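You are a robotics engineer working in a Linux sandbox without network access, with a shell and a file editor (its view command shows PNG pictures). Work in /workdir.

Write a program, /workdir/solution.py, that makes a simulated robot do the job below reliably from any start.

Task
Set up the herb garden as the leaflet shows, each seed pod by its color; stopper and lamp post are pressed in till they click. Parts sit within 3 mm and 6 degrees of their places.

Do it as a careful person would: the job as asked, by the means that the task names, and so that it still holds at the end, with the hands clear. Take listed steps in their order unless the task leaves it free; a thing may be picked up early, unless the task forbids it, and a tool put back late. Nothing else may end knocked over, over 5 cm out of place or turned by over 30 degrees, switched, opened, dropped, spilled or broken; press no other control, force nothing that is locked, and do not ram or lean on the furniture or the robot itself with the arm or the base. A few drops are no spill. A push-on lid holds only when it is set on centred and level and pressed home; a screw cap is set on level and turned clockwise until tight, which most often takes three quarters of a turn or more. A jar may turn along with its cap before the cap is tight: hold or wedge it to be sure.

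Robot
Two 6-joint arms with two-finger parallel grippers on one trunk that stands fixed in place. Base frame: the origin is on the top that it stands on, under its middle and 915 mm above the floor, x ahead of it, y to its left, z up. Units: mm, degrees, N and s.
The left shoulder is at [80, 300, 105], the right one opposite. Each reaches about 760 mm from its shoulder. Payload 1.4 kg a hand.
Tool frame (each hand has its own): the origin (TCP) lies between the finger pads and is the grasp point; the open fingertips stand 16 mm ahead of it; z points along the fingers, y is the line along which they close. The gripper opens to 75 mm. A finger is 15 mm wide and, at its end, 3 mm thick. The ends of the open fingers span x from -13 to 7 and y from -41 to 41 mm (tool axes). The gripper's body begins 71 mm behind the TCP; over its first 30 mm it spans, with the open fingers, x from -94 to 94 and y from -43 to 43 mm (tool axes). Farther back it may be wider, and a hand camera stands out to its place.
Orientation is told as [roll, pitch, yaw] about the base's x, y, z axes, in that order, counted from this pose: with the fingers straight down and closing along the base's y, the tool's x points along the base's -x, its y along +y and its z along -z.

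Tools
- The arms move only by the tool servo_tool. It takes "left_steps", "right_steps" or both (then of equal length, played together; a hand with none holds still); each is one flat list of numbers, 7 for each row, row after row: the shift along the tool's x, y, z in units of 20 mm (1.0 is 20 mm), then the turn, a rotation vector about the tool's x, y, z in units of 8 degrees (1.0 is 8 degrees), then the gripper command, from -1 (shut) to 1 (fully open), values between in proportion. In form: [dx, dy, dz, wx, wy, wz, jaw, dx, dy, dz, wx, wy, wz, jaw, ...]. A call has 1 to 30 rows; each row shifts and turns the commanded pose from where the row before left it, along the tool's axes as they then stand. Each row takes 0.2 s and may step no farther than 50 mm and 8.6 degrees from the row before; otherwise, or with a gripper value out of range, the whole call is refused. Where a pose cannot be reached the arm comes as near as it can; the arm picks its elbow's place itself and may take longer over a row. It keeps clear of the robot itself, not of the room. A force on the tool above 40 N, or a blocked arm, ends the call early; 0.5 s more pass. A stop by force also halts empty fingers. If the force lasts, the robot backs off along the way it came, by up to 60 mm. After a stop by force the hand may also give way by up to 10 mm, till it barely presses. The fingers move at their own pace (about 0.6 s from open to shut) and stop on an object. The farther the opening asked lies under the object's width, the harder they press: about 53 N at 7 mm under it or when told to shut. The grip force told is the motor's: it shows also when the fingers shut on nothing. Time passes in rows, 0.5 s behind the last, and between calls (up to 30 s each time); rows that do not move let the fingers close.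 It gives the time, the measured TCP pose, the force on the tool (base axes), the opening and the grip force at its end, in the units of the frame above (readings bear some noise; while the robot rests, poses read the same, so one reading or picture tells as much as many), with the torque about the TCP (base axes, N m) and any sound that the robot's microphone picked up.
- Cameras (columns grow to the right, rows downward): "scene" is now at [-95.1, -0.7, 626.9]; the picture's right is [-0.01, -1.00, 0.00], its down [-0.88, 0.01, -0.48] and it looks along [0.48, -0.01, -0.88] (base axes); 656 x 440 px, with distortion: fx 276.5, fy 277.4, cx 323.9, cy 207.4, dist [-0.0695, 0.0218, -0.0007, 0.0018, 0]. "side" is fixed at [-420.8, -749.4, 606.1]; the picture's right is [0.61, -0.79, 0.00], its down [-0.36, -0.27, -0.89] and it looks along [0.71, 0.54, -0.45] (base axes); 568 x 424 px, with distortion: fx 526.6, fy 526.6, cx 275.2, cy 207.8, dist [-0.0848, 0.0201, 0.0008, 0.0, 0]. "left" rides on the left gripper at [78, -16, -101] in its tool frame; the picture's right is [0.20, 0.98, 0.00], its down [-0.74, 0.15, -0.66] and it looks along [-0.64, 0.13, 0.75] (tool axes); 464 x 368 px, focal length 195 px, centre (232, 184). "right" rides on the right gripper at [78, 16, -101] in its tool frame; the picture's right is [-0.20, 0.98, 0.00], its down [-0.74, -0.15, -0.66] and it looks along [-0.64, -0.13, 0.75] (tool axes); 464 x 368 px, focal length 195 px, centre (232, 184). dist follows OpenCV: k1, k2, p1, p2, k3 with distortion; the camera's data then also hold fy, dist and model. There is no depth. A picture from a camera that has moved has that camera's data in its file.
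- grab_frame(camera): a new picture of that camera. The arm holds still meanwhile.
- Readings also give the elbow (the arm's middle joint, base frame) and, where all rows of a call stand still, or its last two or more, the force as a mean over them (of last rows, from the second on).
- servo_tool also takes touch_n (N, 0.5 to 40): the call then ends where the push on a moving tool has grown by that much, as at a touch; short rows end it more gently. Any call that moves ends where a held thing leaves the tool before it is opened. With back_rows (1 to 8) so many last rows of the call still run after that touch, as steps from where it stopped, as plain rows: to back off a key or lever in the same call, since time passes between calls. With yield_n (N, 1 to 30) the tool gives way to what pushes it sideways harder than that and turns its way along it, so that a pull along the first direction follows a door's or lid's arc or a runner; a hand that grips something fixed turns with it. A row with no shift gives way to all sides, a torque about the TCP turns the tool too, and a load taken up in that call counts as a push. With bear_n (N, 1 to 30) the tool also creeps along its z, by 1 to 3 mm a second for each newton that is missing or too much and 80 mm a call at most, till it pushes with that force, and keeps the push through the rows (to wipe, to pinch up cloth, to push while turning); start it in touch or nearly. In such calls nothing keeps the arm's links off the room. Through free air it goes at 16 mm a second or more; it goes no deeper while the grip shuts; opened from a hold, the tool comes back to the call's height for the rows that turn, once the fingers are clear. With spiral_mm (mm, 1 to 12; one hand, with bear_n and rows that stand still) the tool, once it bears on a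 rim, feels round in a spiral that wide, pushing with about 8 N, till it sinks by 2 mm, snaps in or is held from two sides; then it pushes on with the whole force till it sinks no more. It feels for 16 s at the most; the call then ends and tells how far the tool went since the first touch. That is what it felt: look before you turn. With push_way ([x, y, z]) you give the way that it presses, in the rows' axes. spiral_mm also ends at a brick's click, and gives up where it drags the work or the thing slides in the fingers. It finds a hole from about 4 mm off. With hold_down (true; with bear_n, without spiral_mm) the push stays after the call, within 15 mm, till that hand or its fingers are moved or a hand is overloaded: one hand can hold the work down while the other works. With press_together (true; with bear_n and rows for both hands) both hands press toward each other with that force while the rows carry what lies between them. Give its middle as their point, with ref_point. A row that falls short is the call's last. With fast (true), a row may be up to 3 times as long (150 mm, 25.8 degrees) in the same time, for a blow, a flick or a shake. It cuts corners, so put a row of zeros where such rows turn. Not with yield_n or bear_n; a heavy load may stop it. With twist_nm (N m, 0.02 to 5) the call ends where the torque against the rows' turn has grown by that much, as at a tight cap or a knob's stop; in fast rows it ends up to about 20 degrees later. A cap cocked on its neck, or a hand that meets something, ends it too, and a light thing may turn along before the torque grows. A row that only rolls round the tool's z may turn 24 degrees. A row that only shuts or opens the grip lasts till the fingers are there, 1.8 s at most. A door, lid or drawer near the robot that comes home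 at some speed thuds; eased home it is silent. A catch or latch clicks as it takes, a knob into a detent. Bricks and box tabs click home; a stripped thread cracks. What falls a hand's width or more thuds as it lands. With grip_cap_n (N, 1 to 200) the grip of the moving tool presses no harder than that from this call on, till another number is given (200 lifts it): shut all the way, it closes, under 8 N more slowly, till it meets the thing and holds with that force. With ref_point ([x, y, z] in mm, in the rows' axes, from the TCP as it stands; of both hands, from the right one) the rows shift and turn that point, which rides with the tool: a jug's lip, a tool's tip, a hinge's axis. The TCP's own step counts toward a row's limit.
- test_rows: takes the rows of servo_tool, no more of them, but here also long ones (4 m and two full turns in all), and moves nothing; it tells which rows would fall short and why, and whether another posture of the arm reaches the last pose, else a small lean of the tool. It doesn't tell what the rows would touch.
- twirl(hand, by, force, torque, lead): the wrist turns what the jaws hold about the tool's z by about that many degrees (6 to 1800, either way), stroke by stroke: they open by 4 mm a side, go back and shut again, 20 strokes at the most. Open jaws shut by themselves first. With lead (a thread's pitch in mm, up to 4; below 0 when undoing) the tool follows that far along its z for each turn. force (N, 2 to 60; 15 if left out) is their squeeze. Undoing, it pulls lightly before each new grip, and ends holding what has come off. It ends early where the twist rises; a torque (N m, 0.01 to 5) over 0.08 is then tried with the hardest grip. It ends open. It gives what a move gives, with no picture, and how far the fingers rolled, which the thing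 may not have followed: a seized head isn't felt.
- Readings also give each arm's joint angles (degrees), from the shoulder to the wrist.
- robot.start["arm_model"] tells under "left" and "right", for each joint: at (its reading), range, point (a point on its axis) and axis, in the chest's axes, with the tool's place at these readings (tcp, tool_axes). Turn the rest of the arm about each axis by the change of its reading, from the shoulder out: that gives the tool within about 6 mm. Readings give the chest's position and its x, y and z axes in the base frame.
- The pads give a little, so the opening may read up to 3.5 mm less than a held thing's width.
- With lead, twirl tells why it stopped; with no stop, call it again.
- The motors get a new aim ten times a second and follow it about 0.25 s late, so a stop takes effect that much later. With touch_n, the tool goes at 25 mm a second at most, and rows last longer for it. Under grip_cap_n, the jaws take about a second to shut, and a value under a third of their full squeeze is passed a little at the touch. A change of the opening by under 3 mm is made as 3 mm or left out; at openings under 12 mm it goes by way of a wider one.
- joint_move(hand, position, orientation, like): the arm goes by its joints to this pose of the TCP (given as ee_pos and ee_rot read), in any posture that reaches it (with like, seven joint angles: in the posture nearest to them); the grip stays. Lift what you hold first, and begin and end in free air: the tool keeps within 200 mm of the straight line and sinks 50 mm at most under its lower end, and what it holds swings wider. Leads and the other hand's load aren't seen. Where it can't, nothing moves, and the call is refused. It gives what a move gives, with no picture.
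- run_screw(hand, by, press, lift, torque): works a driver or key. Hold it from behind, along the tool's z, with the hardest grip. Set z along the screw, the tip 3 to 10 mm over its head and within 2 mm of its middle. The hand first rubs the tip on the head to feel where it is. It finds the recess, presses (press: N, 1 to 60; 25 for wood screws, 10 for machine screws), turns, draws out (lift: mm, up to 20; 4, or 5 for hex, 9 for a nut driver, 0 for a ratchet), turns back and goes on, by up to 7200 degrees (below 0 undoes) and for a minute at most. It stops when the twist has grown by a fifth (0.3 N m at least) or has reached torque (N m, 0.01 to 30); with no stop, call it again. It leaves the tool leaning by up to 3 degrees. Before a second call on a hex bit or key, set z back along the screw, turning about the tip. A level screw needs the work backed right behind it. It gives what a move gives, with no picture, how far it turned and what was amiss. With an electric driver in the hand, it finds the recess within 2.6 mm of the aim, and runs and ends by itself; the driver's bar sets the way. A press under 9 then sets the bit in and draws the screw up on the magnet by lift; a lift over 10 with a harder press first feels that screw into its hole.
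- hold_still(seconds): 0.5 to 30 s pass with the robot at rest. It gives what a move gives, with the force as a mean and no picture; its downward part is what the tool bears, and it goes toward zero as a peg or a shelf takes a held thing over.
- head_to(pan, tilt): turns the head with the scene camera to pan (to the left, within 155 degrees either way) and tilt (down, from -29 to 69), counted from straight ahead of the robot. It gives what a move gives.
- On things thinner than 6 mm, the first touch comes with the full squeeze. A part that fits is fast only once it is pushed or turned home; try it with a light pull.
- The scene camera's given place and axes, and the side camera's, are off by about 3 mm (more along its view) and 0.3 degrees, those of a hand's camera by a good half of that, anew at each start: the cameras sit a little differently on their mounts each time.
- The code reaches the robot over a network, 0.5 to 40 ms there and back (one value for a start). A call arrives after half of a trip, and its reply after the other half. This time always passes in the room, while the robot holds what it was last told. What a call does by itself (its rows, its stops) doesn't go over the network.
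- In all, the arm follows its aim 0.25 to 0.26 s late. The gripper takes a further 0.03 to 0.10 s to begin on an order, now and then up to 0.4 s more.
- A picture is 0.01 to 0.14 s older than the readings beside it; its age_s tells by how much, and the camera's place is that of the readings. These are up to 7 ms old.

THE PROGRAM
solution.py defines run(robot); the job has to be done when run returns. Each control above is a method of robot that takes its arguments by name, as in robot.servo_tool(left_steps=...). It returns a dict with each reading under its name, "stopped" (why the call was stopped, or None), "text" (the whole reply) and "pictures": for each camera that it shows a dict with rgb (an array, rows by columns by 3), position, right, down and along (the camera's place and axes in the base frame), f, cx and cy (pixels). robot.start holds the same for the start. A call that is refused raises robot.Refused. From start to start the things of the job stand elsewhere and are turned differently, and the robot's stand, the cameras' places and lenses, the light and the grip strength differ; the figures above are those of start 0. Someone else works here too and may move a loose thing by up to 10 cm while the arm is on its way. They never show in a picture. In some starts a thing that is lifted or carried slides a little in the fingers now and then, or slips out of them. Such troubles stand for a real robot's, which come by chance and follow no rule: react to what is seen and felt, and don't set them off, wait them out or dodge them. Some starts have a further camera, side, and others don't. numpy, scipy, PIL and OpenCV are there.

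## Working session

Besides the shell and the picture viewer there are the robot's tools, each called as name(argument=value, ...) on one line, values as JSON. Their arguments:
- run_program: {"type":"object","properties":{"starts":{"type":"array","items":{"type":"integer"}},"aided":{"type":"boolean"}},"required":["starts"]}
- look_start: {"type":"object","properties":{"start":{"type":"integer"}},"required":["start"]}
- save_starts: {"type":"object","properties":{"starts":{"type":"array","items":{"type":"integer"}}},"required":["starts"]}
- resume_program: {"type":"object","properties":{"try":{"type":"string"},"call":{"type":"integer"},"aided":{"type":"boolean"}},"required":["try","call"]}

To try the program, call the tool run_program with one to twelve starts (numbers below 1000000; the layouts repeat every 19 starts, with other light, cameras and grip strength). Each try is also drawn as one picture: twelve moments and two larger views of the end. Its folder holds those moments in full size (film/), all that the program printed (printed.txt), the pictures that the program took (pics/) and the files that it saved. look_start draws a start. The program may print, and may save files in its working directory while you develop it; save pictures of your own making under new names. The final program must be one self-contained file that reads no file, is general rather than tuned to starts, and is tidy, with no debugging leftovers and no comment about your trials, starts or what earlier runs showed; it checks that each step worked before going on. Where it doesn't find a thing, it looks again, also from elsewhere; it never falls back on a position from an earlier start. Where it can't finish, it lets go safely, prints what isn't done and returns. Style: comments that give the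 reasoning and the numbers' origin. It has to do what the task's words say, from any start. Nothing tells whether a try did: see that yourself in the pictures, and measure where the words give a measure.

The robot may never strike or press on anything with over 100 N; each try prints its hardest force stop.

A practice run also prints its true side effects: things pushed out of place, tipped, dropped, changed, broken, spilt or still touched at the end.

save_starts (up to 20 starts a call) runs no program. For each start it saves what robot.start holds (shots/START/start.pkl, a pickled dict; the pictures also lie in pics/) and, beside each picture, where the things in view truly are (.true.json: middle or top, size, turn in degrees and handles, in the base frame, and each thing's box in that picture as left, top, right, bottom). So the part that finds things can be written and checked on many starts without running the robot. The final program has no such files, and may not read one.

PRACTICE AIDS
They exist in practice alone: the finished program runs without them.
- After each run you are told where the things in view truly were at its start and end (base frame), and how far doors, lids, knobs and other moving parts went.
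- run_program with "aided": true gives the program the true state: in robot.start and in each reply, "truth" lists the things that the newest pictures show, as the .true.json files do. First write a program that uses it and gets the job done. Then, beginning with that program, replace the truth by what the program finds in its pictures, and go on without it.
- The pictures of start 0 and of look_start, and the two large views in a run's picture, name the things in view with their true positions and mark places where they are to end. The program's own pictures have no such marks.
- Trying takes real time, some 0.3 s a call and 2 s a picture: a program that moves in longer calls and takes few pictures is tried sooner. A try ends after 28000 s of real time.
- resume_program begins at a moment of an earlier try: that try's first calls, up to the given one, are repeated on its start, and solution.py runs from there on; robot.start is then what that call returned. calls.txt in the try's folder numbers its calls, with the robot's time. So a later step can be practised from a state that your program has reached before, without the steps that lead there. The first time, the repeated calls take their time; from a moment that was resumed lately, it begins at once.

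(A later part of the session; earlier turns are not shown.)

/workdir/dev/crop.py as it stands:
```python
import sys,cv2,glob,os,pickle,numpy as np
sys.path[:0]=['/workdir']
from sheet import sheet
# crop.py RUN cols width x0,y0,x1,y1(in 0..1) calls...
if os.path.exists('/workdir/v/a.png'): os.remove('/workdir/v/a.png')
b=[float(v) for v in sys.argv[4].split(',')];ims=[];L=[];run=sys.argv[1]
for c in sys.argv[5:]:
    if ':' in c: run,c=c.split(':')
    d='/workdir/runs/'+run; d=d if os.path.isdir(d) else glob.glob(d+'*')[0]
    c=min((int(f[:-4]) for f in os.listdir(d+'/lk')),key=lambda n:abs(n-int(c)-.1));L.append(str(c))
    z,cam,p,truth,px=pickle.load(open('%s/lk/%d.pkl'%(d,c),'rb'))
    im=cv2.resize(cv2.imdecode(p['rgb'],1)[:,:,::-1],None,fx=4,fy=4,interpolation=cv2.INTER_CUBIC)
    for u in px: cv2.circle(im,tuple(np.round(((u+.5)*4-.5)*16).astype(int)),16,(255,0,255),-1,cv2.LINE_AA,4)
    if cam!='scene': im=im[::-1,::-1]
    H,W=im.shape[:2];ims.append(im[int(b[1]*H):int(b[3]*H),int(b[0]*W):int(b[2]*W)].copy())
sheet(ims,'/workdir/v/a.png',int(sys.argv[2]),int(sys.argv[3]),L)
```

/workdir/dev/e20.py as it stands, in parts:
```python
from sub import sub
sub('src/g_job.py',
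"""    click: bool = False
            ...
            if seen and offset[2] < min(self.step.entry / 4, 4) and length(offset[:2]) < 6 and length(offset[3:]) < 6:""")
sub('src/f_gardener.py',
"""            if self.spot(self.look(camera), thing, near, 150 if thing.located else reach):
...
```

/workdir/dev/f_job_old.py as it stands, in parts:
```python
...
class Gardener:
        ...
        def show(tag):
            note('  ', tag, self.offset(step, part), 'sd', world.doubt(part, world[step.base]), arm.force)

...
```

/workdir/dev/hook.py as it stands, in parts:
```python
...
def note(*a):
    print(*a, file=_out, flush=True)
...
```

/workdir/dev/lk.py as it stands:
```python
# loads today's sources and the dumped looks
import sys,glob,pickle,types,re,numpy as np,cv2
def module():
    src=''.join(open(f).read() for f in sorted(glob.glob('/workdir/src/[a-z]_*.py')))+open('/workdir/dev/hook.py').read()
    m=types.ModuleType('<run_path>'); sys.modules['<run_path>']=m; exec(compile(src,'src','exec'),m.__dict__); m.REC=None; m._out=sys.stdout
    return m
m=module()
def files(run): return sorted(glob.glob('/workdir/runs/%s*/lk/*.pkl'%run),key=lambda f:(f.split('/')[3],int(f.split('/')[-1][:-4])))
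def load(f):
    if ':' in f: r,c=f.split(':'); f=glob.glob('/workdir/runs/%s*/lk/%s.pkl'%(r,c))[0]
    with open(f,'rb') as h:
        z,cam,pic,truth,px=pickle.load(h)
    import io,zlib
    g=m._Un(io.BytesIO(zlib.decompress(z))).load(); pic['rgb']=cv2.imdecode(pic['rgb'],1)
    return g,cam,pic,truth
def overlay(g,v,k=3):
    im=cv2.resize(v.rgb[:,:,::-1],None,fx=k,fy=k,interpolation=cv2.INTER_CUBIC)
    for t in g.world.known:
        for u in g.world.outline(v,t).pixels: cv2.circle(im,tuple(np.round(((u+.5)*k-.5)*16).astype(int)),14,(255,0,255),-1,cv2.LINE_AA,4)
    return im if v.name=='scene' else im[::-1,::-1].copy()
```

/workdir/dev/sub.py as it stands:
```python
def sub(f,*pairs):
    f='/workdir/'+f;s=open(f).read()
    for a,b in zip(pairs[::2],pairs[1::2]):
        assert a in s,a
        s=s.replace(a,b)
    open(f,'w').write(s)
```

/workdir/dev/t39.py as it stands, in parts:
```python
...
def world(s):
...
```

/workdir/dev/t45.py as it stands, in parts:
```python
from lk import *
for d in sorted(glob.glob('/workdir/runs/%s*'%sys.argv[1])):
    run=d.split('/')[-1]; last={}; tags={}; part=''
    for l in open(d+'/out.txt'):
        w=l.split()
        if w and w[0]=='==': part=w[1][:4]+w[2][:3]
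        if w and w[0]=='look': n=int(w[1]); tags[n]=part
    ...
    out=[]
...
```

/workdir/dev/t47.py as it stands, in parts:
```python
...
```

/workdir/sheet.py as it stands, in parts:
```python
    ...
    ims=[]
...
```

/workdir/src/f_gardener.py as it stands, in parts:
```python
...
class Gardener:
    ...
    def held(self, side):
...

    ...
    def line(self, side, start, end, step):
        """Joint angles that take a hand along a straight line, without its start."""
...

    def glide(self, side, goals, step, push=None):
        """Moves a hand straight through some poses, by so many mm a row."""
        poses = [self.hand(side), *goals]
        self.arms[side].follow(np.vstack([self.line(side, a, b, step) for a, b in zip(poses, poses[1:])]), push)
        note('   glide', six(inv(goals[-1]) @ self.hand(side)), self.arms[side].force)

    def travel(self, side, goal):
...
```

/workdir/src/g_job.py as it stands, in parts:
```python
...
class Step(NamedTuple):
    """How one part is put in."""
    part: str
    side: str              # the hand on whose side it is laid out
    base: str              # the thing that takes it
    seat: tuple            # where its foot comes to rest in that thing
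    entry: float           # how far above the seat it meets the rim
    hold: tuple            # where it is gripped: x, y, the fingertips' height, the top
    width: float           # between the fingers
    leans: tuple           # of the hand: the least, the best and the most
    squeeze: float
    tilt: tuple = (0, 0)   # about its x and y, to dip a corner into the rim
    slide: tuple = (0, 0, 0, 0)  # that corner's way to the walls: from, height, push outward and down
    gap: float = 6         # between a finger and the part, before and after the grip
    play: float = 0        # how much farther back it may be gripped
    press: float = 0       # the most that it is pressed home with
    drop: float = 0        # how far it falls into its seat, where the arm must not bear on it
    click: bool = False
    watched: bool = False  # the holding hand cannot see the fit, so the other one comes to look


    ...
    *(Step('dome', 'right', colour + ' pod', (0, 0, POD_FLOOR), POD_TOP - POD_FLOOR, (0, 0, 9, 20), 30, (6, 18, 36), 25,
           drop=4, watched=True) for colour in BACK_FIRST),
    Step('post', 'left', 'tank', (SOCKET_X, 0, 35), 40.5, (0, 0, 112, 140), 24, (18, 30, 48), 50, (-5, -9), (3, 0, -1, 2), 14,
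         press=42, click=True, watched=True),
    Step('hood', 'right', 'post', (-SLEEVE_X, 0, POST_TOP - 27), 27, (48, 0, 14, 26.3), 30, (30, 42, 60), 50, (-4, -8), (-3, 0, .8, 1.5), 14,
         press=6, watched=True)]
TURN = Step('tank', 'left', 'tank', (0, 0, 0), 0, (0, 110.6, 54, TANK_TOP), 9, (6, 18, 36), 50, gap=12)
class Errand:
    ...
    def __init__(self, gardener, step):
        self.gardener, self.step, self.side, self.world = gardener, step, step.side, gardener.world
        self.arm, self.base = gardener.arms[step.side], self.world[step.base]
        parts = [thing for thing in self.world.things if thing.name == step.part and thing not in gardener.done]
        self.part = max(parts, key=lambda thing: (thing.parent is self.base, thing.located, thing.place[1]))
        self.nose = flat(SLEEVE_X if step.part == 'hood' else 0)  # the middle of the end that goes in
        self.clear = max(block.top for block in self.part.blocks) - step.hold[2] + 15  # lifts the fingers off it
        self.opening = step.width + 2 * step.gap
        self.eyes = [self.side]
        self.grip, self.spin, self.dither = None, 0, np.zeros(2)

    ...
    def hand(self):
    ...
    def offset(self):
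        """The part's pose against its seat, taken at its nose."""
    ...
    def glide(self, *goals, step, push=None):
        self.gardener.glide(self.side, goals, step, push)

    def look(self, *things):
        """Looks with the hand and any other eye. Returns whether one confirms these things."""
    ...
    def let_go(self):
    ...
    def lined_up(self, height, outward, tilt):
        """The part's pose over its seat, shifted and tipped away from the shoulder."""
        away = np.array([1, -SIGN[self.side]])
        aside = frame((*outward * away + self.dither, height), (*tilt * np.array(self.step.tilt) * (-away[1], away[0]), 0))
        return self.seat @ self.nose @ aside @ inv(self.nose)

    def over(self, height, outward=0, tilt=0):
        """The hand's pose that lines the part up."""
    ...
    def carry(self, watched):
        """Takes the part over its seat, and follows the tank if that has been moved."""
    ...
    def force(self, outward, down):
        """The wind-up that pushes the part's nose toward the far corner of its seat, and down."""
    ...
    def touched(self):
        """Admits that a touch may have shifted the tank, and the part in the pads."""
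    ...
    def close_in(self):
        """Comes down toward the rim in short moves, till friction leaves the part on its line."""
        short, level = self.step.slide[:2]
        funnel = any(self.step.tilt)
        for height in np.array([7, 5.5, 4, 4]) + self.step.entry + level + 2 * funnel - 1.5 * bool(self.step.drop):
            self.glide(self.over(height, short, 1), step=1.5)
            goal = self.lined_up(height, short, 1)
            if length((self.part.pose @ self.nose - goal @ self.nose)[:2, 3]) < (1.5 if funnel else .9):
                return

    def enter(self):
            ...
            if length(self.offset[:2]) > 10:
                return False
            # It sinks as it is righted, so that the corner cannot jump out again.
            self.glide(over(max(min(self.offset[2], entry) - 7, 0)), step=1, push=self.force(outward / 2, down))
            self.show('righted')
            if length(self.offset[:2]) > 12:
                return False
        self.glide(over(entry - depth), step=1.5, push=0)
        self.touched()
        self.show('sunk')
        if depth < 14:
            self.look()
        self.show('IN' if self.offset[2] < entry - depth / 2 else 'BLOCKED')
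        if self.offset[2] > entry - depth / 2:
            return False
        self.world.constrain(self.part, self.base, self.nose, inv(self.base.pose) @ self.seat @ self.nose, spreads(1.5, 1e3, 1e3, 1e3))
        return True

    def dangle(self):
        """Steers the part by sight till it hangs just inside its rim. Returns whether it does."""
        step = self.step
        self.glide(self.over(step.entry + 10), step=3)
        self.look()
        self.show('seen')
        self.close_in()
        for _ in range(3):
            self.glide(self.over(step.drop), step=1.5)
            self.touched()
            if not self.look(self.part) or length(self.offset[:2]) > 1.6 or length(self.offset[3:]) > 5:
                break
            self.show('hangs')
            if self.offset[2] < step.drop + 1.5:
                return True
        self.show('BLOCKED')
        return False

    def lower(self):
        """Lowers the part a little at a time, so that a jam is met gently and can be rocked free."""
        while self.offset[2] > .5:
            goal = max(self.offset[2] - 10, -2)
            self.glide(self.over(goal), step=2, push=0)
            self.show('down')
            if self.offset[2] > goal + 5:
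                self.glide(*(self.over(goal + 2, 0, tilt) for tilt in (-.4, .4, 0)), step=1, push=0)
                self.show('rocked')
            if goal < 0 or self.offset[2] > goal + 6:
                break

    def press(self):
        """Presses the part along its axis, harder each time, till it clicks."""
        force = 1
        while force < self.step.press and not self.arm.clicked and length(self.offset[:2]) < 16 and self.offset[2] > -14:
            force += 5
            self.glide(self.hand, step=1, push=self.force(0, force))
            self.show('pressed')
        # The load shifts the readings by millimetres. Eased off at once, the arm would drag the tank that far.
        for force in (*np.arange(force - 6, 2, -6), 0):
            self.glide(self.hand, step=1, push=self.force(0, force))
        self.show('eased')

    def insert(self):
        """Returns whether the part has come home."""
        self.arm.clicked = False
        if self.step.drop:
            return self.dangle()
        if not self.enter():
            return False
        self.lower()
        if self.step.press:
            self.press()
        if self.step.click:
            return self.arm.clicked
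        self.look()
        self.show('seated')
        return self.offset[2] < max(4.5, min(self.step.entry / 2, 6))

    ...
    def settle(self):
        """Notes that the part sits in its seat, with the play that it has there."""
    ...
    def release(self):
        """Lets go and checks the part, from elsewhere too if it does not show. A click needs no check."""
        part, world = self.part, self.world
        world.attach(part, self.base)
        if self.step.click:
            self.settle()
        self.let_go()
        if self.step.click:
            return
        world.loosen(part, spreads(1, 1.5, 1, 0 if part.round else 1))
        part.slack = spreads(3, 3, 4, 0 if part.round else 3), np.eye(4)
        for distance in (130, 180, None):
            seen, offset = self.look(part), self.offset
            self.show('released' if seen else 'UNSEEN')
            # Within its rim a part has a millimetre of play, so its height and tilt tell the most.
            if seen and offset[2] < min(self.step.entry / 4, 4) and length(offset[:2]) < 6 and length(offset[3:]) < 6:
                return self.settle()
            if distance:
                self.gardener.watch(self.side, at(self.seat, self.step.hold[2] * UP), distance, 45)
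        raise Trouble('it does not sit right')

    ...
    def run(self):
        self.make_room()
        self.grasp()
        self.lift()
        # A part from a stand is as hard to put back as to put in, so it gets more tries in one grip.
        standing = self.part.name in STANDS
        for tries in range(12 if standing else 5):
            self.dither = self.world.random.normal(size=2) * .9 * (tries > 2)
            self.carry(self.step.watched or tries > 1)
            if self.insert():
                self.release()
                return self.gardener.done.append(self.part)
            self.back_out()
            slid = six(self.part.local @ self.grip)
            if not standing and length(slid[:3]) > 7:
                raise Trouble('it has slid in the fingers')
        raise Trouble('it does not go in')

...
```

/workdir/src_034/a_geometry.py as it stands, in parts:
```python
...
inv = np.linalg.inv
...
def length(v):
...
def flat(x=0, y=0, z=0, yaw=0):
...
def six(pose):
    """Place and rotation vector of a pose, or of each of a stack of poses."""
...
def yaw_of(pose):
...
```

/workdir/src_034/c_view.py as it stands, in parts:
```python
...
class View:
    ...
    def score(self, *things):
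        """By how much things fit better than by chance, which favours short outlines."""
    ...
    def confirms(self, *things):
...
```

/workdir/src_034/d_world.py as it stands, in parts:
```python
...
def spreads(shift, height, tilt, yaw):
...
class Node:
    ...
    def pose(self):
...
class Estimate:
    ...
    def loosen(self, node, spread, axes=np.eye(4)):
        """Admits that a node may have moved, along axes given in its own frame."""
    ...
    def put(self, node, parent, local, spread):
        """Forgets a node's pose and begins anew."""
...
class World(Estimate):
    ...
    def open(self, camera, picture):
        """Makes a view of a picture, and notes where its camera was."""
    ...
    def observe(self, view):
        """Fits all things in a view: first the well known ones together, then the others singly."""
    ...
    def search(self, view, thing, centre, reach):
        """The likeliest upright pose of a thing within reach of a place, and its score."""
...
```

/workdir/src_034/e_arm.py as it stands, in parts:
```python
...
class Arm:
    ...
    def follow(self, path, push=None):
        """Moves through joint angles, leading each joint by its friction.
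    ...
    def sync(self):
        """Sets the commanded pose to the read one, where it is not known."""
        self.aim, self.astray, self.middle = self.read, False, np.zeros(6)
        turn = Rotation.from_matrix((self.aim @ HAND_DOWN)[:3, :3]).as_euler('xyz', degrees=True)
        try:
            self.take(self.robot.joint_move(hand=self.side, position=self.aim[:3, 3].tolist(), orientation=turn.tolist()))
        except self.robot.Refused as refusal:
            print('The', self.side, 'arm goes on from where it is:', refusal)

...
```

```bash
cd /workdir; cat > dev/t48.py <<'E'
import sys,glob,re
for d in sorted(glob.glob('/workdir/runs/%s*'%sys.argv[1])):
    out=[];var='';on=False;pend=False
    for l in open(d+'/out.txt'):
        w=l.split()
        if not w: continue
        if w[0]=='==' and w[1]=='dome': on=True; out.append('\n   '+w[2][:3]+':')
        if w[0]=='==' and w[1]=='post': on=False
        if not on: continue
        if w[0]=='variant': var=w[1]; pend=True
        t=re.search(r'z(\d+) t(\d+)',l); v=re.findall(r'-?\d+\.?\d*',l.split(']')[0])
        if w[0] in('hangs','BLOCKED'): h='%s%s(%s,%s,%s|%s)'%(var,w[0][0],v[0],v[1],v[2],t and 'z%st%s'%t.groups()); out.append(h) if w[0]=='BLOCKED' else None
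        if w[0] in('released','UNSEEN') and pend: out.append(h+'->'+(t and 'z%st%s'%t.groups() or '?')); pend=False
    print(d.split('/')[-1],' '.join(out)[:900])
E
python dev/t48.py 035; cd dev; python t45.py 035 | cut -c1-300
```

```text
035_start100 
   pur: Bh(-0.4,-0.4,2.9|z78t7)->z76t0 
   blu: BB(0.3,0.6,3.6|z81t1) Bh(-1.3,-0.5,0.4|z78t0)->z76t0 
   gre: Ah(-1.3,-0.1,9.|z87t1)->z76t0 Ah(-1.4,-0.5,9.1|z86t2)->z76t0
035_start101 
   pur: BB(-1.,-0.1,3.6|z81t1) BB(-0.7,0.5,2.7|z80t1) BB(-0.7,0.7,2.4|z80t1) BB(-4.4,-1.9,5.2|z84t0) BB(0.,0.1,1.1|z79t0) BB(-0.3,0.3,4.9|z82t2) BB(-0.6,1.3,2.|z80t0) Bh(-0.7,-0.5,5.2|z82t1)->z76t0 
   blu: Ah(-1.1,-0.3,7.2|z84t1)->z76t0 Ah(-0.6,0.8,9.8|z84t9)->z76t0 Ah(0.4,0.8,8.6|z83t9)->z76t0
035_start102 
   pur: Ah(0.5,-0.1,9.6|z95t2)->z76t0
035_start103 
   pur: Ah(-0.7,0.2,7.3|z85t0)->z76t0 Ah(-1.,-0.3,9.1|z87t1)->z76t0 Ah(-0.5,0.,9.1|z86t2)->z76t0 Ah(-0.3,-0.2,8.7|z89t4)->z72t65
035_start104 
   pur: BB(-1.4,0.4,0.6|z78t2) Bh(-0.3,0.3,4.8|z83t2)->z76t0 Bh(-0.6,0.1,3.5|z81t5)->z76t0 
   blu: Ah(0.4,-0.,10.2|z88t0)->z76t0 Ah(0.2,0.5,7.5|z85t1)->z76t0 Ah(-1.3,0.5,6.8|z76t6)->z76t0 Ah(-0.7,-0.9,6.7|z83t4)->z76t0 Ah(0.5,-0.7,7.|z84t1)->z76t0
035_start105 
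   pur: BB(-0.2,0.6,4.5|z82t1) Bh(-1.3,0.2,3.6|z81t1)->z76t0
035_start106 
   pur: Ah(0.5,-0.1,9.7|z87t2)->z76t0 Ah(-0.9,0.1,10.5|z88t0)->z76t0
035_start107 
   pur: BB(0.2,0.2,4.7|z82t1) Bh(-0.2,-0.,2.7|z80t2)->z76t0 
   blu: Ah(-0.5,0.1,8.7|z86t0)->z76t0 Ah(0.,-0.4,8.7|z85t1)->z76t0 Ah(-0.,0.8,8.7|z85t1)->z76t0 Ah(-0.1,1.3,8.2|z85t2)->z76t0 Ah(-1.,-0.7,8.9|z86t1)->z76t0
035_start108 
   pur: Bh(0.,0.5,5.4|z84t1)->z76t0 BB(-1.4,0.8,2.4|z85t1) Bh(-0.3,0.5,4.5|z81t1)->z76t0
035_start3 
   pur: BB(-3.,0.1,-1.9|z77t5) BB(-1.,0.4,3.3|z80t4) BB(-0.4,-0.2,3.5|z81t1) BB(0.4,-0.2,1.3|z78t4) BB(-1.4,-0.6,1.2|z77t2) BB(-1.,-0.1,0.9|z79t0) BB(0.3,0.2,2.1|z80t1) BB(0.3,0.5,2.|z79t1) Bh(-1.4,0.6,4.3|z81t3)->z76t0 
   blu: Ah(-0.7,0.1,9.3|z86t1)->z76t0
035_start44 
   pur: Bh(-0.7,-0.5,4.7|z83t0)->z76t0 Bh(-0.3,0.,1.5|z79t1)->z76t0 
   blu: Ah(-1.,0.3,9.4|z87t0)->z76t0
035_start45 
   pur: BB(-0.4,-0.1,4.4|z82t0) BB(-0.4,-0.2,4.3|z82t1) BB(1.5,0.3,3.9|z86t0) BB(-1.8,2.1,4.8|z81t8) BB(-1.3,-0.3,4.1|z81t1) BB(-3.5,0.6,6.7|z84t1) BB(-2.2,-0.4,5.3|z83t0) BB(-0.6,0.7,3.2|z80t2) BB(0.5,1.3,5.|z82t0) BB(-0.2,0.1,3.5|z82t0) BB(-2.,-0.7,4.2|z82t1) BB(-1.1,-0.,-0.6|z77t4) BB(-1.6,-0.5,4.7|z81t3) BB(-3.4,-0.9,6.1|z84t1) BB(-2.1,0.,6.|z83t1) BB(-1.9,-0.2,-0.9|z76t1) BB(-1.8,0.6,-0.3|z77t0) BB(-4.7,-0.3,6.8|z84t0) BB(-1.6,-0.2,-1.|z76t1) BB(-4.9,-0.4,6.7|z84t1) BB(-1.5,-0.,-1.4|z76t0) BB(-1.,0.5,0.1|z78t1) BB(-3.3,-1.4,5.8|z83t1) BB(-1.3,-0.1,2.3|z77t21) BB(-0.,-0.6,3.2|z77t23)
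035_start100 325 domepur [-26,46,-38,-4,-11] | 352 domeblu [52,13,-4,5] | 364 domeblu [-8,-7]
035_start101 309 domepur [-4] | 515 domeblu [-6,5]
035_start102 
035_start103 
035_start104 
035_start105 
035_start106 
035_start107 
035_start108 339 domepur [-3] | 341 domepur [3]
035_start3 336 domepur [5] | 349 domepur [5]
035_start44 
035_start45 341 domepur [9,7,20,-4,31] | 357 domepur [-3] | 493 domepur [17,-8,-6,22] | 494 domepur:BLOCKED [30,-20,4,-9] | 498 domepur [12,9,5,-4,8] | 581 domepur [-5] | 607 domepur [9] | 672 domepur [-3] | 682 domepur [7]
```

```bash
cd /workdir; cat dev/t43.py; python dev/crop.py 035_start102 4 400 0,0,1,1 301 304 305 307 308 312 317 318 && echo ok
```

```text
from lk import *
np.set_printoptions(precision=1,suppress=True,linewidth=200)
vec=lambda l:np.array(re.search(r'\[(.*?)\]',l).group(1).split(),float)
PN={'green':'basil','red':'chili','yellow':'dill','purple':'thyme','blue':'mint'}
rows=[]
for d in sorted(glob.glob('/workdir/runs/%s*'%sys.argv[1])):
    L=open(d+'/out.txt').read().split('\n'); part=None
    for i,l in enumerate(L):
        w=l.split()
        if not w: continue
        if w[0]=='==': part,col=w[1],w[2]
        if w[0]=='look': n=w[1]
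        if w[0]=='seen' and part=='dome':
            g,cam,pic,truth=load(d+'/lk/%s.pkl'%n); pod=[t for t in truth if PN[col] in t['name']]
            dome=[t for t in truth if 'dome' in t['name'] and t['centre'][2]>97]
            if not pod or not dome: continue
            R=m.flat(yaw=m.yaw_of(g.held('right')[0].pose))[:3,:3]; H=m.flat(yaw=m.yaw_of(g.world.hands['right'].pose)+180)[:3,:3]
            true=np.array(dome[0]['centre'])-pod[0]['centre']-[0,0,30]; est=R@vec(l)[:3]
            sunk=vec(next(x for x in L[i:] if x.split()[0]=='sunk')); res=next(x for x in L[i:] if x.split()[0] in('IN','BLOCKED')); t=re.search(r' t(\d+) ',res)
            last=[x for x in L[i:L.index(res,i)] if x.split()[0]=='glide']
            rows.append((*(H.T@(est-true)),*(H.T@R@sunk[:3]),res.split()[0]=='IN',int(t.group(1)) if t else -1,int(d.split('start')[1]),int(n),*vec(last[-2])[:3]*[-1,1,-1]))
r=np.array(rows,float); print('est-true (fwd,left,up): mean',r[:,:3].mean(0),'sd',r[:,:3].std(0))
r[:,:2]*=1
for x in r:
    if not x[6] or x[7]>2 or np.hypot(*x[:2])>1.8: print('visErr',x[:3],'sunk',x[3:6],'in %d tilt %d start %d look %d'%tuple(x[6:10]),'before',x[10:])
for s in np.unique(r[:,8]): print(int(s),r[r[:,8]==s,:3].mean(0),end='; ')
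ok
```

View /workdir/v/a.png

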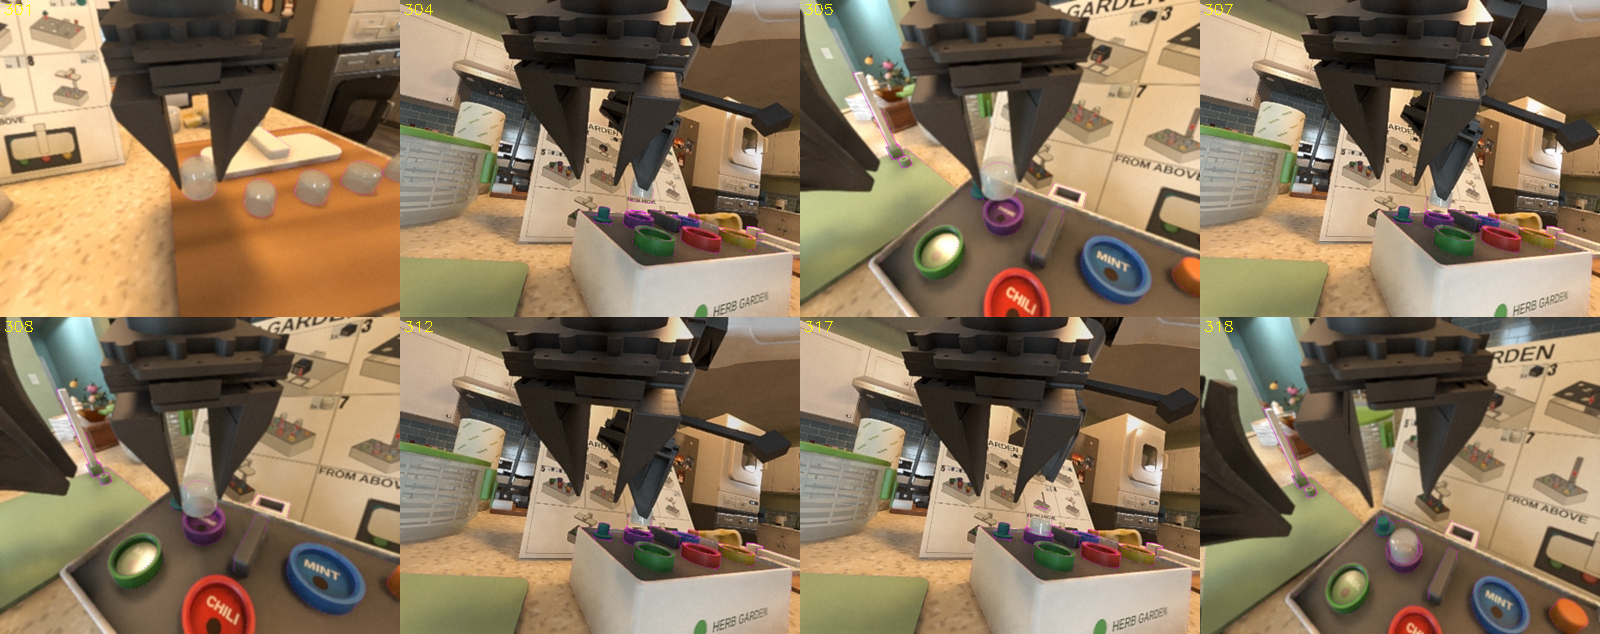

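```bash
cd /workdir; cat > dev/t49.py <<'E'
from lk import *
np.set_printoptions(precision=1,suppress=True,linewidth=200)
vec=lambda l:np.array(re.search(r'\[(.*?)\]',l).group(1).split(),float)
PN={'green':'basil','red':'chili','yellow':'dill','purple':'thyme','blue':'mint'}
rows=[]
for d in sorted(glob.glob('/workdir/runs/%s*'%sys.argv[1])):
    L=open(d+'/out.txt').read().split('\n'); part=None
    for i,l in enumerate(L):
        w=l.split()
        if not w: continue
        if w[0]=='==': part,col=w[1],w[2]
        if w[0]=='look': n=w[1]
        if w[0]==sys.argv[2] and part=='dome':
            g,cam,pic,truth=load(d+'/lk/%s.pkl'%n); pod=[t for t in truth if PN[col] in t['name']]
            if not pod or not g.held('right'): continue
            dome=min([t for t in truth if 'dome' in t['name']],key=lambda t:np.hypot(*(np.array(t['centre'])-pod[0]['centre'])[:2]))
            R=m.flat(yaw=m.yaw_of(g.held('right')[0].pose))[:3,:3]; H=m.flat(yaw=m.yaw_of(g.world.hands['right'].pose)+180)[:3,:3]
            true=np.array(dome['centre'])-pod[0]['centre']-[0,0,29]; est=R@vec(l)[:3]
            rows.append((*(H.T@(est-true)),*(H.T@true),dome['tilt'],int(d.split('start')[1]),int(n)))
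r=np.array(rows,float); print(len(r),'est-true (fwd,left,up): median',np.median(r[:,:3],0),'robust sd',1.48*np.median(abs(r[:,:3]-np.median(r[:,:3],0)),0),'sd',r[:,:3].std(0))
print('true lateral pct',np.percentile(np.hypot(*r[:,3:5].T),[50,75,90,97,100]))
for x in r:
    if np.hypot(*x[:2])>2 or abs(x[2])>2.5: print('visErr',x[:3],'true',x[3:6],'tilt %d start %d look %d'%tuple(x[6:]))
E
cd dev; python t49.py 035 seen | head -20; python t49.py 034 seen | head -12; cd ..; awk '/^== dome/{f=1} f' runs/035_start103/out.txt | grep -v "glide\|travel\|watch\|plan" | cut -c1-140 | tail -n 42 | head -30
```

```text
83 est-true (fwd,left,up): median [-0.2 -0.  -1.7] robust sd [0.9 0.5 0.7] sd [2.  0.5 1.8]
true lateral pct [2.2 4.1 5.  6.  7.2]
visErr [ 1.1 -0.1 -3.6] true [-3. -1. 17.] tilt 1 start 101 look 342
visErr [-2.1  0.2 -1.1] true [ 0.8  0.6 14. ] tilt 11 start 101 look 487
visErr [-2.7  1.5 -0.4] true [ 0.5 -2.2 16. ] tilt 10 start 101 look 524
visErr [  2.2  -0.6 -11.2] true [ 1.6  2.8 22. ] tilt 2 start 102 look 308
visErr [ 6.9  0.6 -5.2] true [-2.2 -0.1 14. ] tilt 0 start 103 look 301
visErr [ 3.2  0.3 -7.2] true [-2.7  0.7 17. ] tilt 1 start 103 look 446
visErr [ 0.6 -0.6 -2.7] true [ 1.7  1.1 20. ] tilt 2 start 104 look 328
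visErr [ 2.2 -0.  -3.6] true [-2.2 -0.3 22. ] tilt 4 start 104 look 364
visErr [-4.3  1.   4.6] true [ 4.3 -1.1 11. ] tilt 7 start 104 look 467
visErr [-12.    0.8  -6.8] true [ 5.7 -1.1 21. ] tilt 1 start 108 look 348
visErr [-2.  -0.2 -3.6] true [ 4.4  4.2 21. ] tilt 0 start 3 look 330
visErr [ 0.4 -0.4 -2.6] true [-4.2  0.7 17. ] tilt 1 start 3 look 358
visErr [-0.2 -0.4 -3.2] true [-0.8 -0.6 14. ] tilt 1 start 3 look 432
visErr [-0.8 -0.2 -7. ] true [-2.1  0.9 15. ] tilt 2 start 45 look 323
visErr [-6.2  0.  -2.3] true [-4.3 -1.  16. ] tilt 2 start 45 look 691
visErr [ 1.8  0.1 -4.3] true [-4.3 -1.1 20. ] tilt 23 start 45 look 703
64 est-true (fwd,left,up): median [ 0.2 -0.2 -1.4] robust sd [0.8 0.5 0.4] sd [0.9 0.5 0.5]
true lateral pct [1.4 2.8 3.6 5.  6.4]
visErr [ 2.4 -0.1 -1.8] true [-5.3 -1.1 21. ] tilt 1 start 14 look 388
visErr [ 1.  -0.4 -2.7] true [-0.6  0.8 20. ] tilt 0 start 20 look 403
visErr [ 2.  -0.  -1.7] true [-3.6 -0.3 21. ] tilt 1 start 44 look 400
   look 413 right dome 0.61 | all 0.62
   hangs [-0.5  0.   9.1 -0.1  0.1  0. ] [1.7 1.9 1.7] TRUE [316.0, 72.0] z86 t2 y70
   look 417 left  | all 0.58
   look 418 right  | all 0.62
   released [-2.1  0.   6.6 -0.9  1.   0. ] [-5.2 -7.4 -4.5] TRUE [316.0, 72.0] z76 t0 y70 sc0.03
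   look 420 left  | all 0.58
   look 421 right  | all 0.57
   released [-1.4 -0.2  5.  -0.7  2.1  0. ] [4.4 5.4 3.5] TRUE [316.0, 72.0] z76 t0 y70 sc0.11
   look 423 left  | all 0.58
   look 424 right  | all 0.60
   released [-1.4 -0.2  4.9 -0.7  2.1  0. ] [3.9 4.2 2.5] TRUE [316.0, 72.0] z76 t0 y70 sc0.11
!! TROUBLE it does not sit right
   look 430 right  | all 0.62
   look 432 right  | all 0.63
   width 28.6
   look 436 right  | all 0.64
   in hand [0.2 0.3 1.3 0.  0.2 0.1]
      weigh dome 0.09 -> 0.16
   look 438 right dome 0.48 | all 0.63
   look 442 left  | all 0.60
   look 443 right dome 0.48 | all 0.62
   hover [-1.9  1.5 30.1 -0.1  0.4  0. ] [4.5 7.3 3.7] TRUE [314.0, 71.0] z108 t1 y70
   variant A
      weigh dome -0.15 -> 0.19
   look 445 left deck 0.23 dome 0.59 | all 0.60
   look 446 right dome 0.20 | all 0.60
   seen [ 0.5  1.   9.8  0.1  3.  -0. ] [3.7 5.3 2.1] TRUE [315.0, 71.0] z92 t1 y69
      weigh dome 0.07 -> 0.20
   look 450 left deck 0.19 dome 0.61 | all 0.59
   look 451 right dome 0.48 | all 0.62
```

```bash
cd /workdir; awk '/^== post/,/^== hood/' runs/034_start8/out.txt | grep -v "look\|travel" | tail -n 24 | cut -c1-170; cat dev/t35.py | head -20; for d in runs/03[0-5]_start*; do awk '/^== stopper/,/^== purple/' $d/out.txt | grep -A2 snap | grep pressed | head -1 | sed 's/.*\] \[//; s/\]//' | awk '{printf "%s ",$3}'; done; echo; for d in runs/03[0-4]_start*; do awk '/^== post/,/^== hood/' $d/out.txt | grep -A2 snap | grep pressed | head -1 | sed 's/.*\] \[//; s/\]//' | awk '{printf "%s ",$3}'; done
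```

```text
      text: stops so far: 1
   glide [-12.4  -4.   -4.9   0.9  -3.6  -0.7] [ 0.7 -1.1  2.7]
   pressed [19.9 -2.8 -1.4 -1.4 -5.7  0.2] [ 0.7 -1.1  2.7] 
      text: stops so far: 1
   glide [11.3  2.5  7.9 -1.6  2.5  2. ] [ 4.  -4.6 32.2]
      text: stops so far: 1
   glide [-0.3 -1.  -0.5  0.2 -0.1  0. ] [-0.5  0.4 28. ]
      text: stops so far: 1
   glide [-0.9 -0.4 -0.7  0.2 -0.2 -0.1] [-0.3 -0.3 23.1]
      text: stops so far: 1
   glide [-4.  -0.7 -4.9  0.6 -0.7 -0.5] [-0.8  0.1 19.3]
      text: stops so far: 1
   glide [-1.9 -0.4 -1.1  0.1 -0.4 -0.2] [-0.8 -0.2 11.8]
      text: stops so far: 1
   glide [-1.9 -0.6 -1.1  0.2 -0.4 -0.3] [-1.6  1.3  4.9]
      text: stops so far: 1
   glide [-1.2 -0.1 -0.6 -0.1 -0.3 -0.2] [ 0.8 -1.6  3.3]
   eased [18.1 -2.  -1.5 -0.6 -5.4 -0.1] [ 0.8 -1.6  3.3] 
      text: stops so far: 1
      text: stops so far: 1
      text: stops so far: 1
   glide [ 2.4  1.9  1.2 -0.6  0.6  0.3] [-5.   4.3 -6. ]
## call 478 t 2980
== hood post
import sys,glob,re,collections,numpy as np
for run in sys.argv[1:]:
  for f in sorted(glob.glob('/workdir/runs/%s*/out.txt'%run)):
    part=None;L=[];snap=False
    for l in open(f):
        w=l.split()
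        if not w: continue
        if w[0]=='==': part=w[1];L=[]
        if w[0]=='hover': L=[]
        if 'snap' in l: snap=True
        if w[0]=='pressed':
            a=re.findall(r'\[([^\]]*)\]',l); o=[float(x) for x in a[0].split()]; F=[float(x) for x in a[1].split()]
            L.append('%.0fN:%.1f'%(F[2],o[2]))
            if snap: print(f.split('/')[3],part,' '.join(L[-5:]),'xy',o[:2]); snap=False
13.7 11.8 26.6 19.3 25.8 27.7 21.9 25.5 18.4 21.4 25.9 19.1 23.7 26.2 12.9 23.6 13.7 18.1 22.7 22.9 12.3 11.9 23.6 27.1 14.5 17.4 32.5 22.9 13.4 13. 23.1 28.2 18. 22.3 
17. 28.7 22.3 25. 16.9 17.3 17.9 36.6 13.7 24.6 23.3 31.7 20.5 21.5 34.2 17.3 24.6 15.6 27. 14.6 
```

```bash
cd /workdir; python dev/sum.py 035 | sed 's/dome-.*//' | cut -c1-330; python dev/t47.py IN 035 | cut -c1-150; for d in runs/035*; do awk '/^== dipstick/,/^== stopper/' $d/out.txt | grep -E "^ +(seen|BLOCKED)" | cut -c1-42 | tr '\n' ' '; echo; done
```

```text
035_start3 last: 
035_start44 last: 
035_start45 last: 
035_start100 last: 
035_start101 last: 
035_start102 last: 
035_start103 last: 
035_start104 last: 
035_start105 last: 
035_start106 last: 
035_start107 last: 
035_start108 last: 
pump      12 lat [0.5 2.4 3.1 3.2 3.2] z [-1.5 -0.7 -0.3  0.3  0.6] tilt [0.4 1.  1.5 1.8 1.9] yaw [0.  0.1 0.4 0.5 0.5]
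deck      12 lat [0.1 1.1 1.9 2.  2. ] z [-0.6  0.   0.6  0.8  0.9] tilt [0.1 0.2 0.4 0.5 0.6] yaw [0.  0.1 0.2 0.2 0.2]
dipstick  12 lat [0.1 0.8 1.6 1.7 1.7] z [41.8 44.2 45.1 45.3 45.4] tilt [0.2 1.4 1.8 1.8 1.8] yaw [0. 0. 0. 0. 0.]
stopper   12 lat [0.3 0.9 1.3 1.4 1.4] z [0.1 0.9 1.7 2.6 3.1] tilt [0.  0.2 0.3 0.4 0.5] yaw [0. 0. 0. 0. 0.]
pod       60 lat [0.2 1.3 2.4 3.2 3.3] z [24.8 27.  29.  29.6 30.1] tilt [0.1 0.6 2.  2.8 2.9] yaw [0. 0. 0. 0. 0.]
   seen [ 1.2 -0.2 61.9 -0.  -0.  -0. ] [  
   seen [ 0.1  0.  60.8 -0.1  0.6  0. ] [- 
   seen [-1.  -0.8 58.   0.1  0.6 -0. ] [  
   seen [ 0.4 -0.7 62.9 -0.3  0.   0. ] [  
   seen [ 1.   3.  62.9  0.  -0.1  0. ] [  
   seen [ 0.3  0.7 60.7 -0.1 -0.3 -0. ] [0 
   seen [ 0.7 -0.4 63.3 -0.1 -0.  -0. ] [  
   seen [ 1.3  0.9 63.6 -0.4 -0.4 -0. ] [     BLOCKED [-0.4  1.3 47.7  0.1  1.  -0. ]    seen [ 0.3  1.3 58.6 -0.1  0.7  0. ] [- 
   seen [ 1.1 -3.9 61.6 -0.2 -0.4 -0. ] [- 
   seen [-0.3  0.3 62.2 -0.4  0.5  0. ] [0    BLOCKED [ 0.4 -0.4 47.2  0.1  0.  -0. ]    seen [ 0.7  0.9 59.7 -0.   0.2  0. ] [  
   seen [ 1.1  3.5 62.5  0.6 -0.1  0. ] [- 
   seen [-0.8 -0.1 59.7 -0.3  0.6  0. ] [- 
```

```bash
cd /workdir; python dev/sum.py 035 | sed 's/last: [^|]*|//; s/dome-.*//' | cut -c1-300; cat > dev/e21.py <<'E'
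from sub import sub
import re
p='/workdir/src/g_job.py';s=open(p).read()
a=s.index("    def dangle(self):");b=s.index("    def lower(self):")
s=s[:a]+'''    def dangle(self):
        """Steers the part till it hangs just over its rim. Returns whether it does."""
        def hangs():
            return length(self.offset[:2]) < .9 and self.offset[2] < self.step.entry + 3

        self.glide(self.over(self.step.entry + 10), step=3)
        self.look()
        self.show('seen')
        for height in (6, 4, 2.5, 1.5, *[1] * 8):
            self.glide(self.over(self.step.entry + height), step=1.5)
            if hangs():
                self.look()
                self.show('hangs')
                if hangs():
                    return True
        self.show('BLOCKED')
        return False

    def wiggle(self):
        """Twists a jammed part either way under a light push, and keeps the twist at which it sinks."""
        height = self.offset[2]
        for self.twist in self.twist + self.step.twist * np.array([1, -1, 0]):
            self.glide(self.over(height - 2), step=1, push=self.force(0, 4))
            self.show('wiggled')
            if self.offset[2] < height - 4:
                return

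'''+s[b:]
open(p,'w').write(s)
sub('src/g_job.py',
"""    drop: float = 0        # how far it falls into its seat, where the arm must not bear on it
""","""    twist: float = 0       # how far it is twisted to free a jam
    drop: bool = False     # it is let go just over its rim and falls in
""",
"""25,
           drop=4, watched=True) for colour""","""25,
           drop=True) for colour""",
"press=42, click=True, watched=True),","press=42, twist=3, click=True, watched=True),",
"press=6, watched=True)]","press=6, twist=3, watched=True)]",
" - 1.5 * bool(self.step.drop):",":",
"self.grip, self.spin, self.dither = None, 0, np.zeros(2)","self.grip, self.spin, self.twist, self.dither = None, 0, 0, np.zeros(2)",
"        self.gardener.glide(self.side, goals, step, push)","        return self.gardener.glide(self.side, goals, step, push)",
"(-away[1], away[0]), 0))","(-away[1], away[0]), self.twist))",
"""        self.touched()
        self.show('sunk')
""","""        if self.step.twist and self.offset[2] > entry - depth / 2:
            self.wiggle()
        self.touched()
        self.show('sunk')
""",
"""            if self.offset[2] > goal + 5:
""","""            if self.offset[2] > goal + 5 and self.step.twist and goal > 0:
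                self.wiggle()
            if self.offset[2] > goal + 5:
""",
"""            self.glide(self.hand, step=1, push=self.force(0, force))
            self.show('pressed')
""","""            if not self.glide(self.hand, step=1, push=self.force(0, force)):
                return  # a stop takes the load off
            self.show('pressed')
""",
"""        if self.step.click:
            self.settle()
        self.let_go()""","""        if self.step.click or self.step.drop:
            self.settle()
        self.let_go()""",
"part.slack = spreads(3, 3, 4, 0 if","part.slack = spreads(3, 3, 7, 0 if",
"self.carry(self.step.watched or tries > 1)","self.carry(self.step.watched or tries > 1 and not self.step.drop)",
"""            self.dither = self.world.random.normal(size=2) * .9 * (tries > 2)
""","""            self.twist, self.dither = 0, self.world.random.normal(size=2) * .9 * (tries > 2 and not self.step.drop)
""")
sub('src/f_gardener.py',
'''"""Moves a hand straight through some poses, by so many mm a row."""''','''"""Moves a hand straight through some poses, by so many mm a row. Returns whether nothing stopped it."""''',
"""        self.arms[side].follow(np.vstack([self.line(side, a, b, step) for a, b in zip(poses, poses[1:])]), push)
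        note('   glide', six(inv(goals[-1]) @ self.hand(side)), self.arms[side].force)
""","""        arrived = self.arms[side].follow(np.vstack([self.line(side, a, b, step) for a, b in zip(poses, poses[1:])]), push)
        note('   glide', six(inv(goals[-1]) @ self.hand(side)), self.arms[side].force)
        return arrived
""")
sub('src/e_arm.py',"self.aim, self.astray, self.middle = self.read, False, np.zeros(6)","self.aim, self.astray, self.middle, self.push = self.read, False, np.zeros(6), np.zeros(6)")
E
PYTHONPATH=/workdir/dev:$PYTHONPATH python dev/e21.py && python build.py
cat > dev/t50.py <<'E'
# replays the first look after a dome's release with today's check
from lk import *
np.set_printoptions(precision=1,suppress=True,linewidth=200)
m.note=lambda *a:None
for d in sorted(sum((glob.glob('/workdir/runs/%s*'%r) for r in sys.argv[1:]),[])):
    L=open(d+'/out.txt').read().split('\n'); part=None; out=[]; armed=False
    for i,l in enumerate(L):
        w=l.split()
        if not w: continue
        if w[0]=='==': part,col=w[1],w[2]
        if w[0]=='look': n=w[1]
        if w[0]=='seen': armed=True
        if w[0] in('released','UNSEEN') and part=='dome' and armed:
            armed=False
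            g,cam,pic,truth=load(d+'/lk/%s.pkl'%n); W=g.world; pod=W[col+' pod']
            dome=[t for t in W.things if t.name=='dome' and t.parent is pod][0]
            W.put(dome,pod,m.flat(0,0,m.POD_FLOOR),m.spreads(.5,.3,.3,0)); W.loosen(dome,m.spreads(1,1.5,1,0)); dome.slack=m.spreads(3,3,7,0),np.eye(4)
            v=W.open(cam,pic); W.observe(v); o=m.six(m.inv(pod.pose@m.flat(0,0,m.POD_FLOOR))@dome.pose)
            t=re.search(r'z(\d+) t(\d+)',l); good=t.groups()==('76','0') or t.groups()==('76','1')
            ok=v.confirms(dome) and o[2]<1.75 and m.length(o[:2])<6 and m.length(o[3:])<6
            out.append('.' if ok and good else '\n  %s n%s true z%s t%s est %s sc %.2f\n'%('ACCEPT' if ok else 'reject',n,*t.groups(),o,v.score(dome)))
    print(d.split('/')[-1],''.join(out))
E
cd dev; python t50.py 035 034_start44 034_start45 034_start3 2>&1 | grep -v "^$"
```

```text
035_start3  dipstick x2; green x3; 
035_start44  pump x2; stopper x2; 
035_start45  
035_start100  pump w-pump; stopper x2; 
035_start101  
035_start102  
035_start103  
035_start104  
035_start105  stopper x2; 
035_start106  pump x2; 
035_start107  pump x2; dipstick x2; 
035_start108  
1779 lines
034_start3 .....
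034_start44 
  reject n302 true z74 t30 est [ 1.   0.2  2.9 -2.4 -1.8  0. ] sc 0.25
....
034_start45 ...
  reject n387 true z62 t122 est [ 0. -0.  0. -0. -0.  0.] sc -0.07
035_start100 ....
035_start101 ....
035_start102 .
035_start103 ...
  reject n456 true z72 t65 est [ -0.3  -1.    4.7 -17.3   9.2   0.2] sc 0.19
035_start104 .......
035_start105 .
035_start106 ..
035_start107 ......
035_start108 ..
035_start3 ..
035_start44 ...
035_start45 
```

```bash
cd /workdir; for s in 3 44 101; do grep -B1 "fingers missed" runs/035_start$s/out.txt | grep width | tr '\n' ' '; grep -B9 -m1 "fingers missed" runs/035_start$s/out.txt | cut -c1-120 | grep -v travel; grep -E "released|UNSEEN" runs/035_start$s/out.txt | tail -1; done; awk '/^== green/,/^== red/' runs/035_start3/out.txt | grep -E "^ +(seen|BLOCKED|IN|sunk)" | cut -c1-120; for s in 44 100 105; do awk '/^== stopper/,/^== purple/' runs/035_start$s/out.txt | grep -E "^ +(BLOCKED)" | cut -c1-120; done; for s in 44 106 107; do awk '/^== pump/,/^== deck/' runs/035_start$s/out.txt | grep -E "^ +(touch|down|slid|righted|BLOCKED)" | head -5| cut -c1-120; done
```

```text
   width 0.0    width 0.0    width 0.0    width 0.0    plan cost 0.0 lean 18 back 0 turn -15 spin 60
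   look 517 right  | all 0.58
   glide [-1.4  0.4  0.9  0.2 -0.1 -0.2] [4.5 5.2 2.5]
   look 519 right  | all 0.58
   glide [ 0.7  0.1  0.9 -0.1 -0.1 -0.2] [5.2 5.  2.3]
      text: stopped in row 3 (right hand): the held thing left the tool; the commanded pose is now the measured one
   width 0.0
!! TROUBLE the fingers missed it
   UNSEEN [-0.8  0.1  9.7 -0.6  0.5  0. ] [-3.1 -4.5 -3.9] TRUE [342.0, -4.0] z76 t0 y70 sc-0.10
   width 0.0    width 0.0    width 0.0    width 0.0    plan cost 0.0 lean 18 back 0 turn -15 spin 60
   look 405 right  | all 0.63
   glide [-0.6  1.4  1.7 -0.   0.2  0.2] [5.  4.2 2.8]
   look 407 right  | all 0.63
   glide [ 0.6  0.1 -0.1 -0.   0.2 -0.2] [4.  5.2 1.9]
      text: stopped in row 3 (right hand): the held thing left the tool; the commanded pose is now the measured one
   width 0.0
!! TROUBLE the fingers missed it
   released [-3.4  0.6  9.   0.2  0.7 -0. ] [3.2 3.3 2. ] TRUE [315.0, 3.0] z76 t0 y66 sc0.15
   width 0.0    width 0.0    plan cost 0.0 lean 18 back 0 turn -15 spin 60
   look 548 right  | all 0.60
   glide [ 0.1  0.3  1.7 -0.2 -0.1  0.1] [5.  4.2 2.6]
   look 550 right  | all 0.61
   glide [-1.  -0.4 -2.1  0.2 -0.  -0. ] [4.  3.3 1.9]
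   glide [ 0.3  0.2  1.3 -0.1  0.1  0. ] [2.5 3.1 2.1]
   width 0.0
!! TROUBLE the fingers missed it
   UNSEEN [-0.2  1.   8.4 -0.4  0.9  0. ] [-3.1 -4.9 -3.5] TRUE [317.0, 5.0] z76 t0 y65 sc-0.02
   seen [-2.7 -1.6 41.5 -0.6  0.5  0. ] [3.1 8.3 3.6] TRUE [263.0, 97.0] z81 t1 y10
   sunk [-0.4 -0.5 31.4  0.2 -0.1  0. ] [3.2 7.4 4.1] 
   BLOCKED [-0.4 -0.8 31.3 -0.2 -0.5 -0. ] [3.2 7.4 4.1] TRUE [264.0, 98.0] z71 t0 y10
   seen [-0.6 -0.6 41.  -0.1 -0.  -0. ] [0.3 0.7 2.5] TRUE [265.0, 98.0] z80 t1 y10
   sunk [-1.4 -1.7 32.6  0.2 -0.3  0. ] [3.5 7.4 4.5] 
   BLOCKED [-1.6 -1.9 31.4  0.1 -0.4  0. ] [3.5 7.4 4.5] TRUE [264.0, 97.0] z70 t1 y10
   seen [-2.2 -1.7 48.7  0.5  0.1 -0. ] [2.2 5.1 2. ] TRUE [265.0, 97.0] z87 t1 y10
   sunk [-0.1  0.  27.4  0.1 -0.   0. ] [3.2 7.9 2.8] 
   IN [ 0.6 -1.3 26.3 -0.2  0.1  0. ] [3.2 7.9 2.8] TRUE [267.0, 98.0] z65 t0 y10
   BLOCKED [ 0.5 -1.5  5.5  0.5 -0.1  0. ] [ 3.  -2.6  4.5] TRUE [317.0, 138.0] z71 t1 y245
   BLOCKED [ 0.9  0.9  5.7  0.1 -0.1  0. ] [ 2.3 -1.5  8.7] TRUE [330.0, 113.0] z71 t0 y257
   BLOCKED [ 0.1 -2.   4.6 -0.4  0.2  0. ] [0.4 0.4 6.4] TRUE [308.0, 141.0] z71 t0 y234
   touch [ 2.8 -4.   6.5 -3.3 -3.7  0. ] [-1.2 -0.2  2.3] 
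   down [ 2.5 -4.   6.2 -3.1 -3.5  0.1] [-4.6  3.2  1.2] 
   slid [ 1.3 -2.   6.6 -3.4 -3.8  0. ] [ 1.8 -3.8  2.6] 
   righted [ 1.2 -2.1  6.1 -0.6 -0.4  0.2] [-3.8  3.3  3.8] 
   BLOCKED [ 4.  -3.8  6.6 -1.  -1.4 -0.2] [-0.4  0.2  6.2] TRUE [326.0, 46.0] z15 t1 y-4
   touch [ 2.8 -3.3  6.5 -3.  -3.3 -0. ] [ 0.6 -0.8  4.2] 
   down [ 2.6 -3.4  6.9 -3.1 -3.4 -0.1] [ 3.3 -3.4  3. ] 
   slid [ 1.3 -1.9  6.7 -3.5 -3.8 -0.1] [ 3.  -3.4  3.1] 
   righted [ 0.9 -1.6  5.9 -0.7 -0.6 -0.1] [-3.6  3.4  2.8] 
   BLOCKED [ 2.1 -2.6  6.4 -0.9 -1.5  0. ] [-1.1  0.7  5. ] TRUE [340.0, 34.0] z15 t1 y-6
   touch [ 1.5 -3.7  7.3 -3.1 -3.3 -0.2] [-1.2  0.4  4.6] 
   down [ 0.8 -4.   6.8 -3.2 -3.2 -0.3] [-1.2 -0.5  8.4] 
   slid [ 0.  -3.6  7.4 -4.  -3.9 -0.3] [ 1.9 -4.8  3.3] 
   righted [ 0.2 -3.3  6.5 -0.7 -0.5 -0.4] [-3.4  3.7  4.5] 
   BLOCKED [ 1.4 -3.8  7.1 -1.  -1.4 -0.3] [-2.1  1.2  6.5] TRUE [291.0, 38.0] z15 t1 y-9
```

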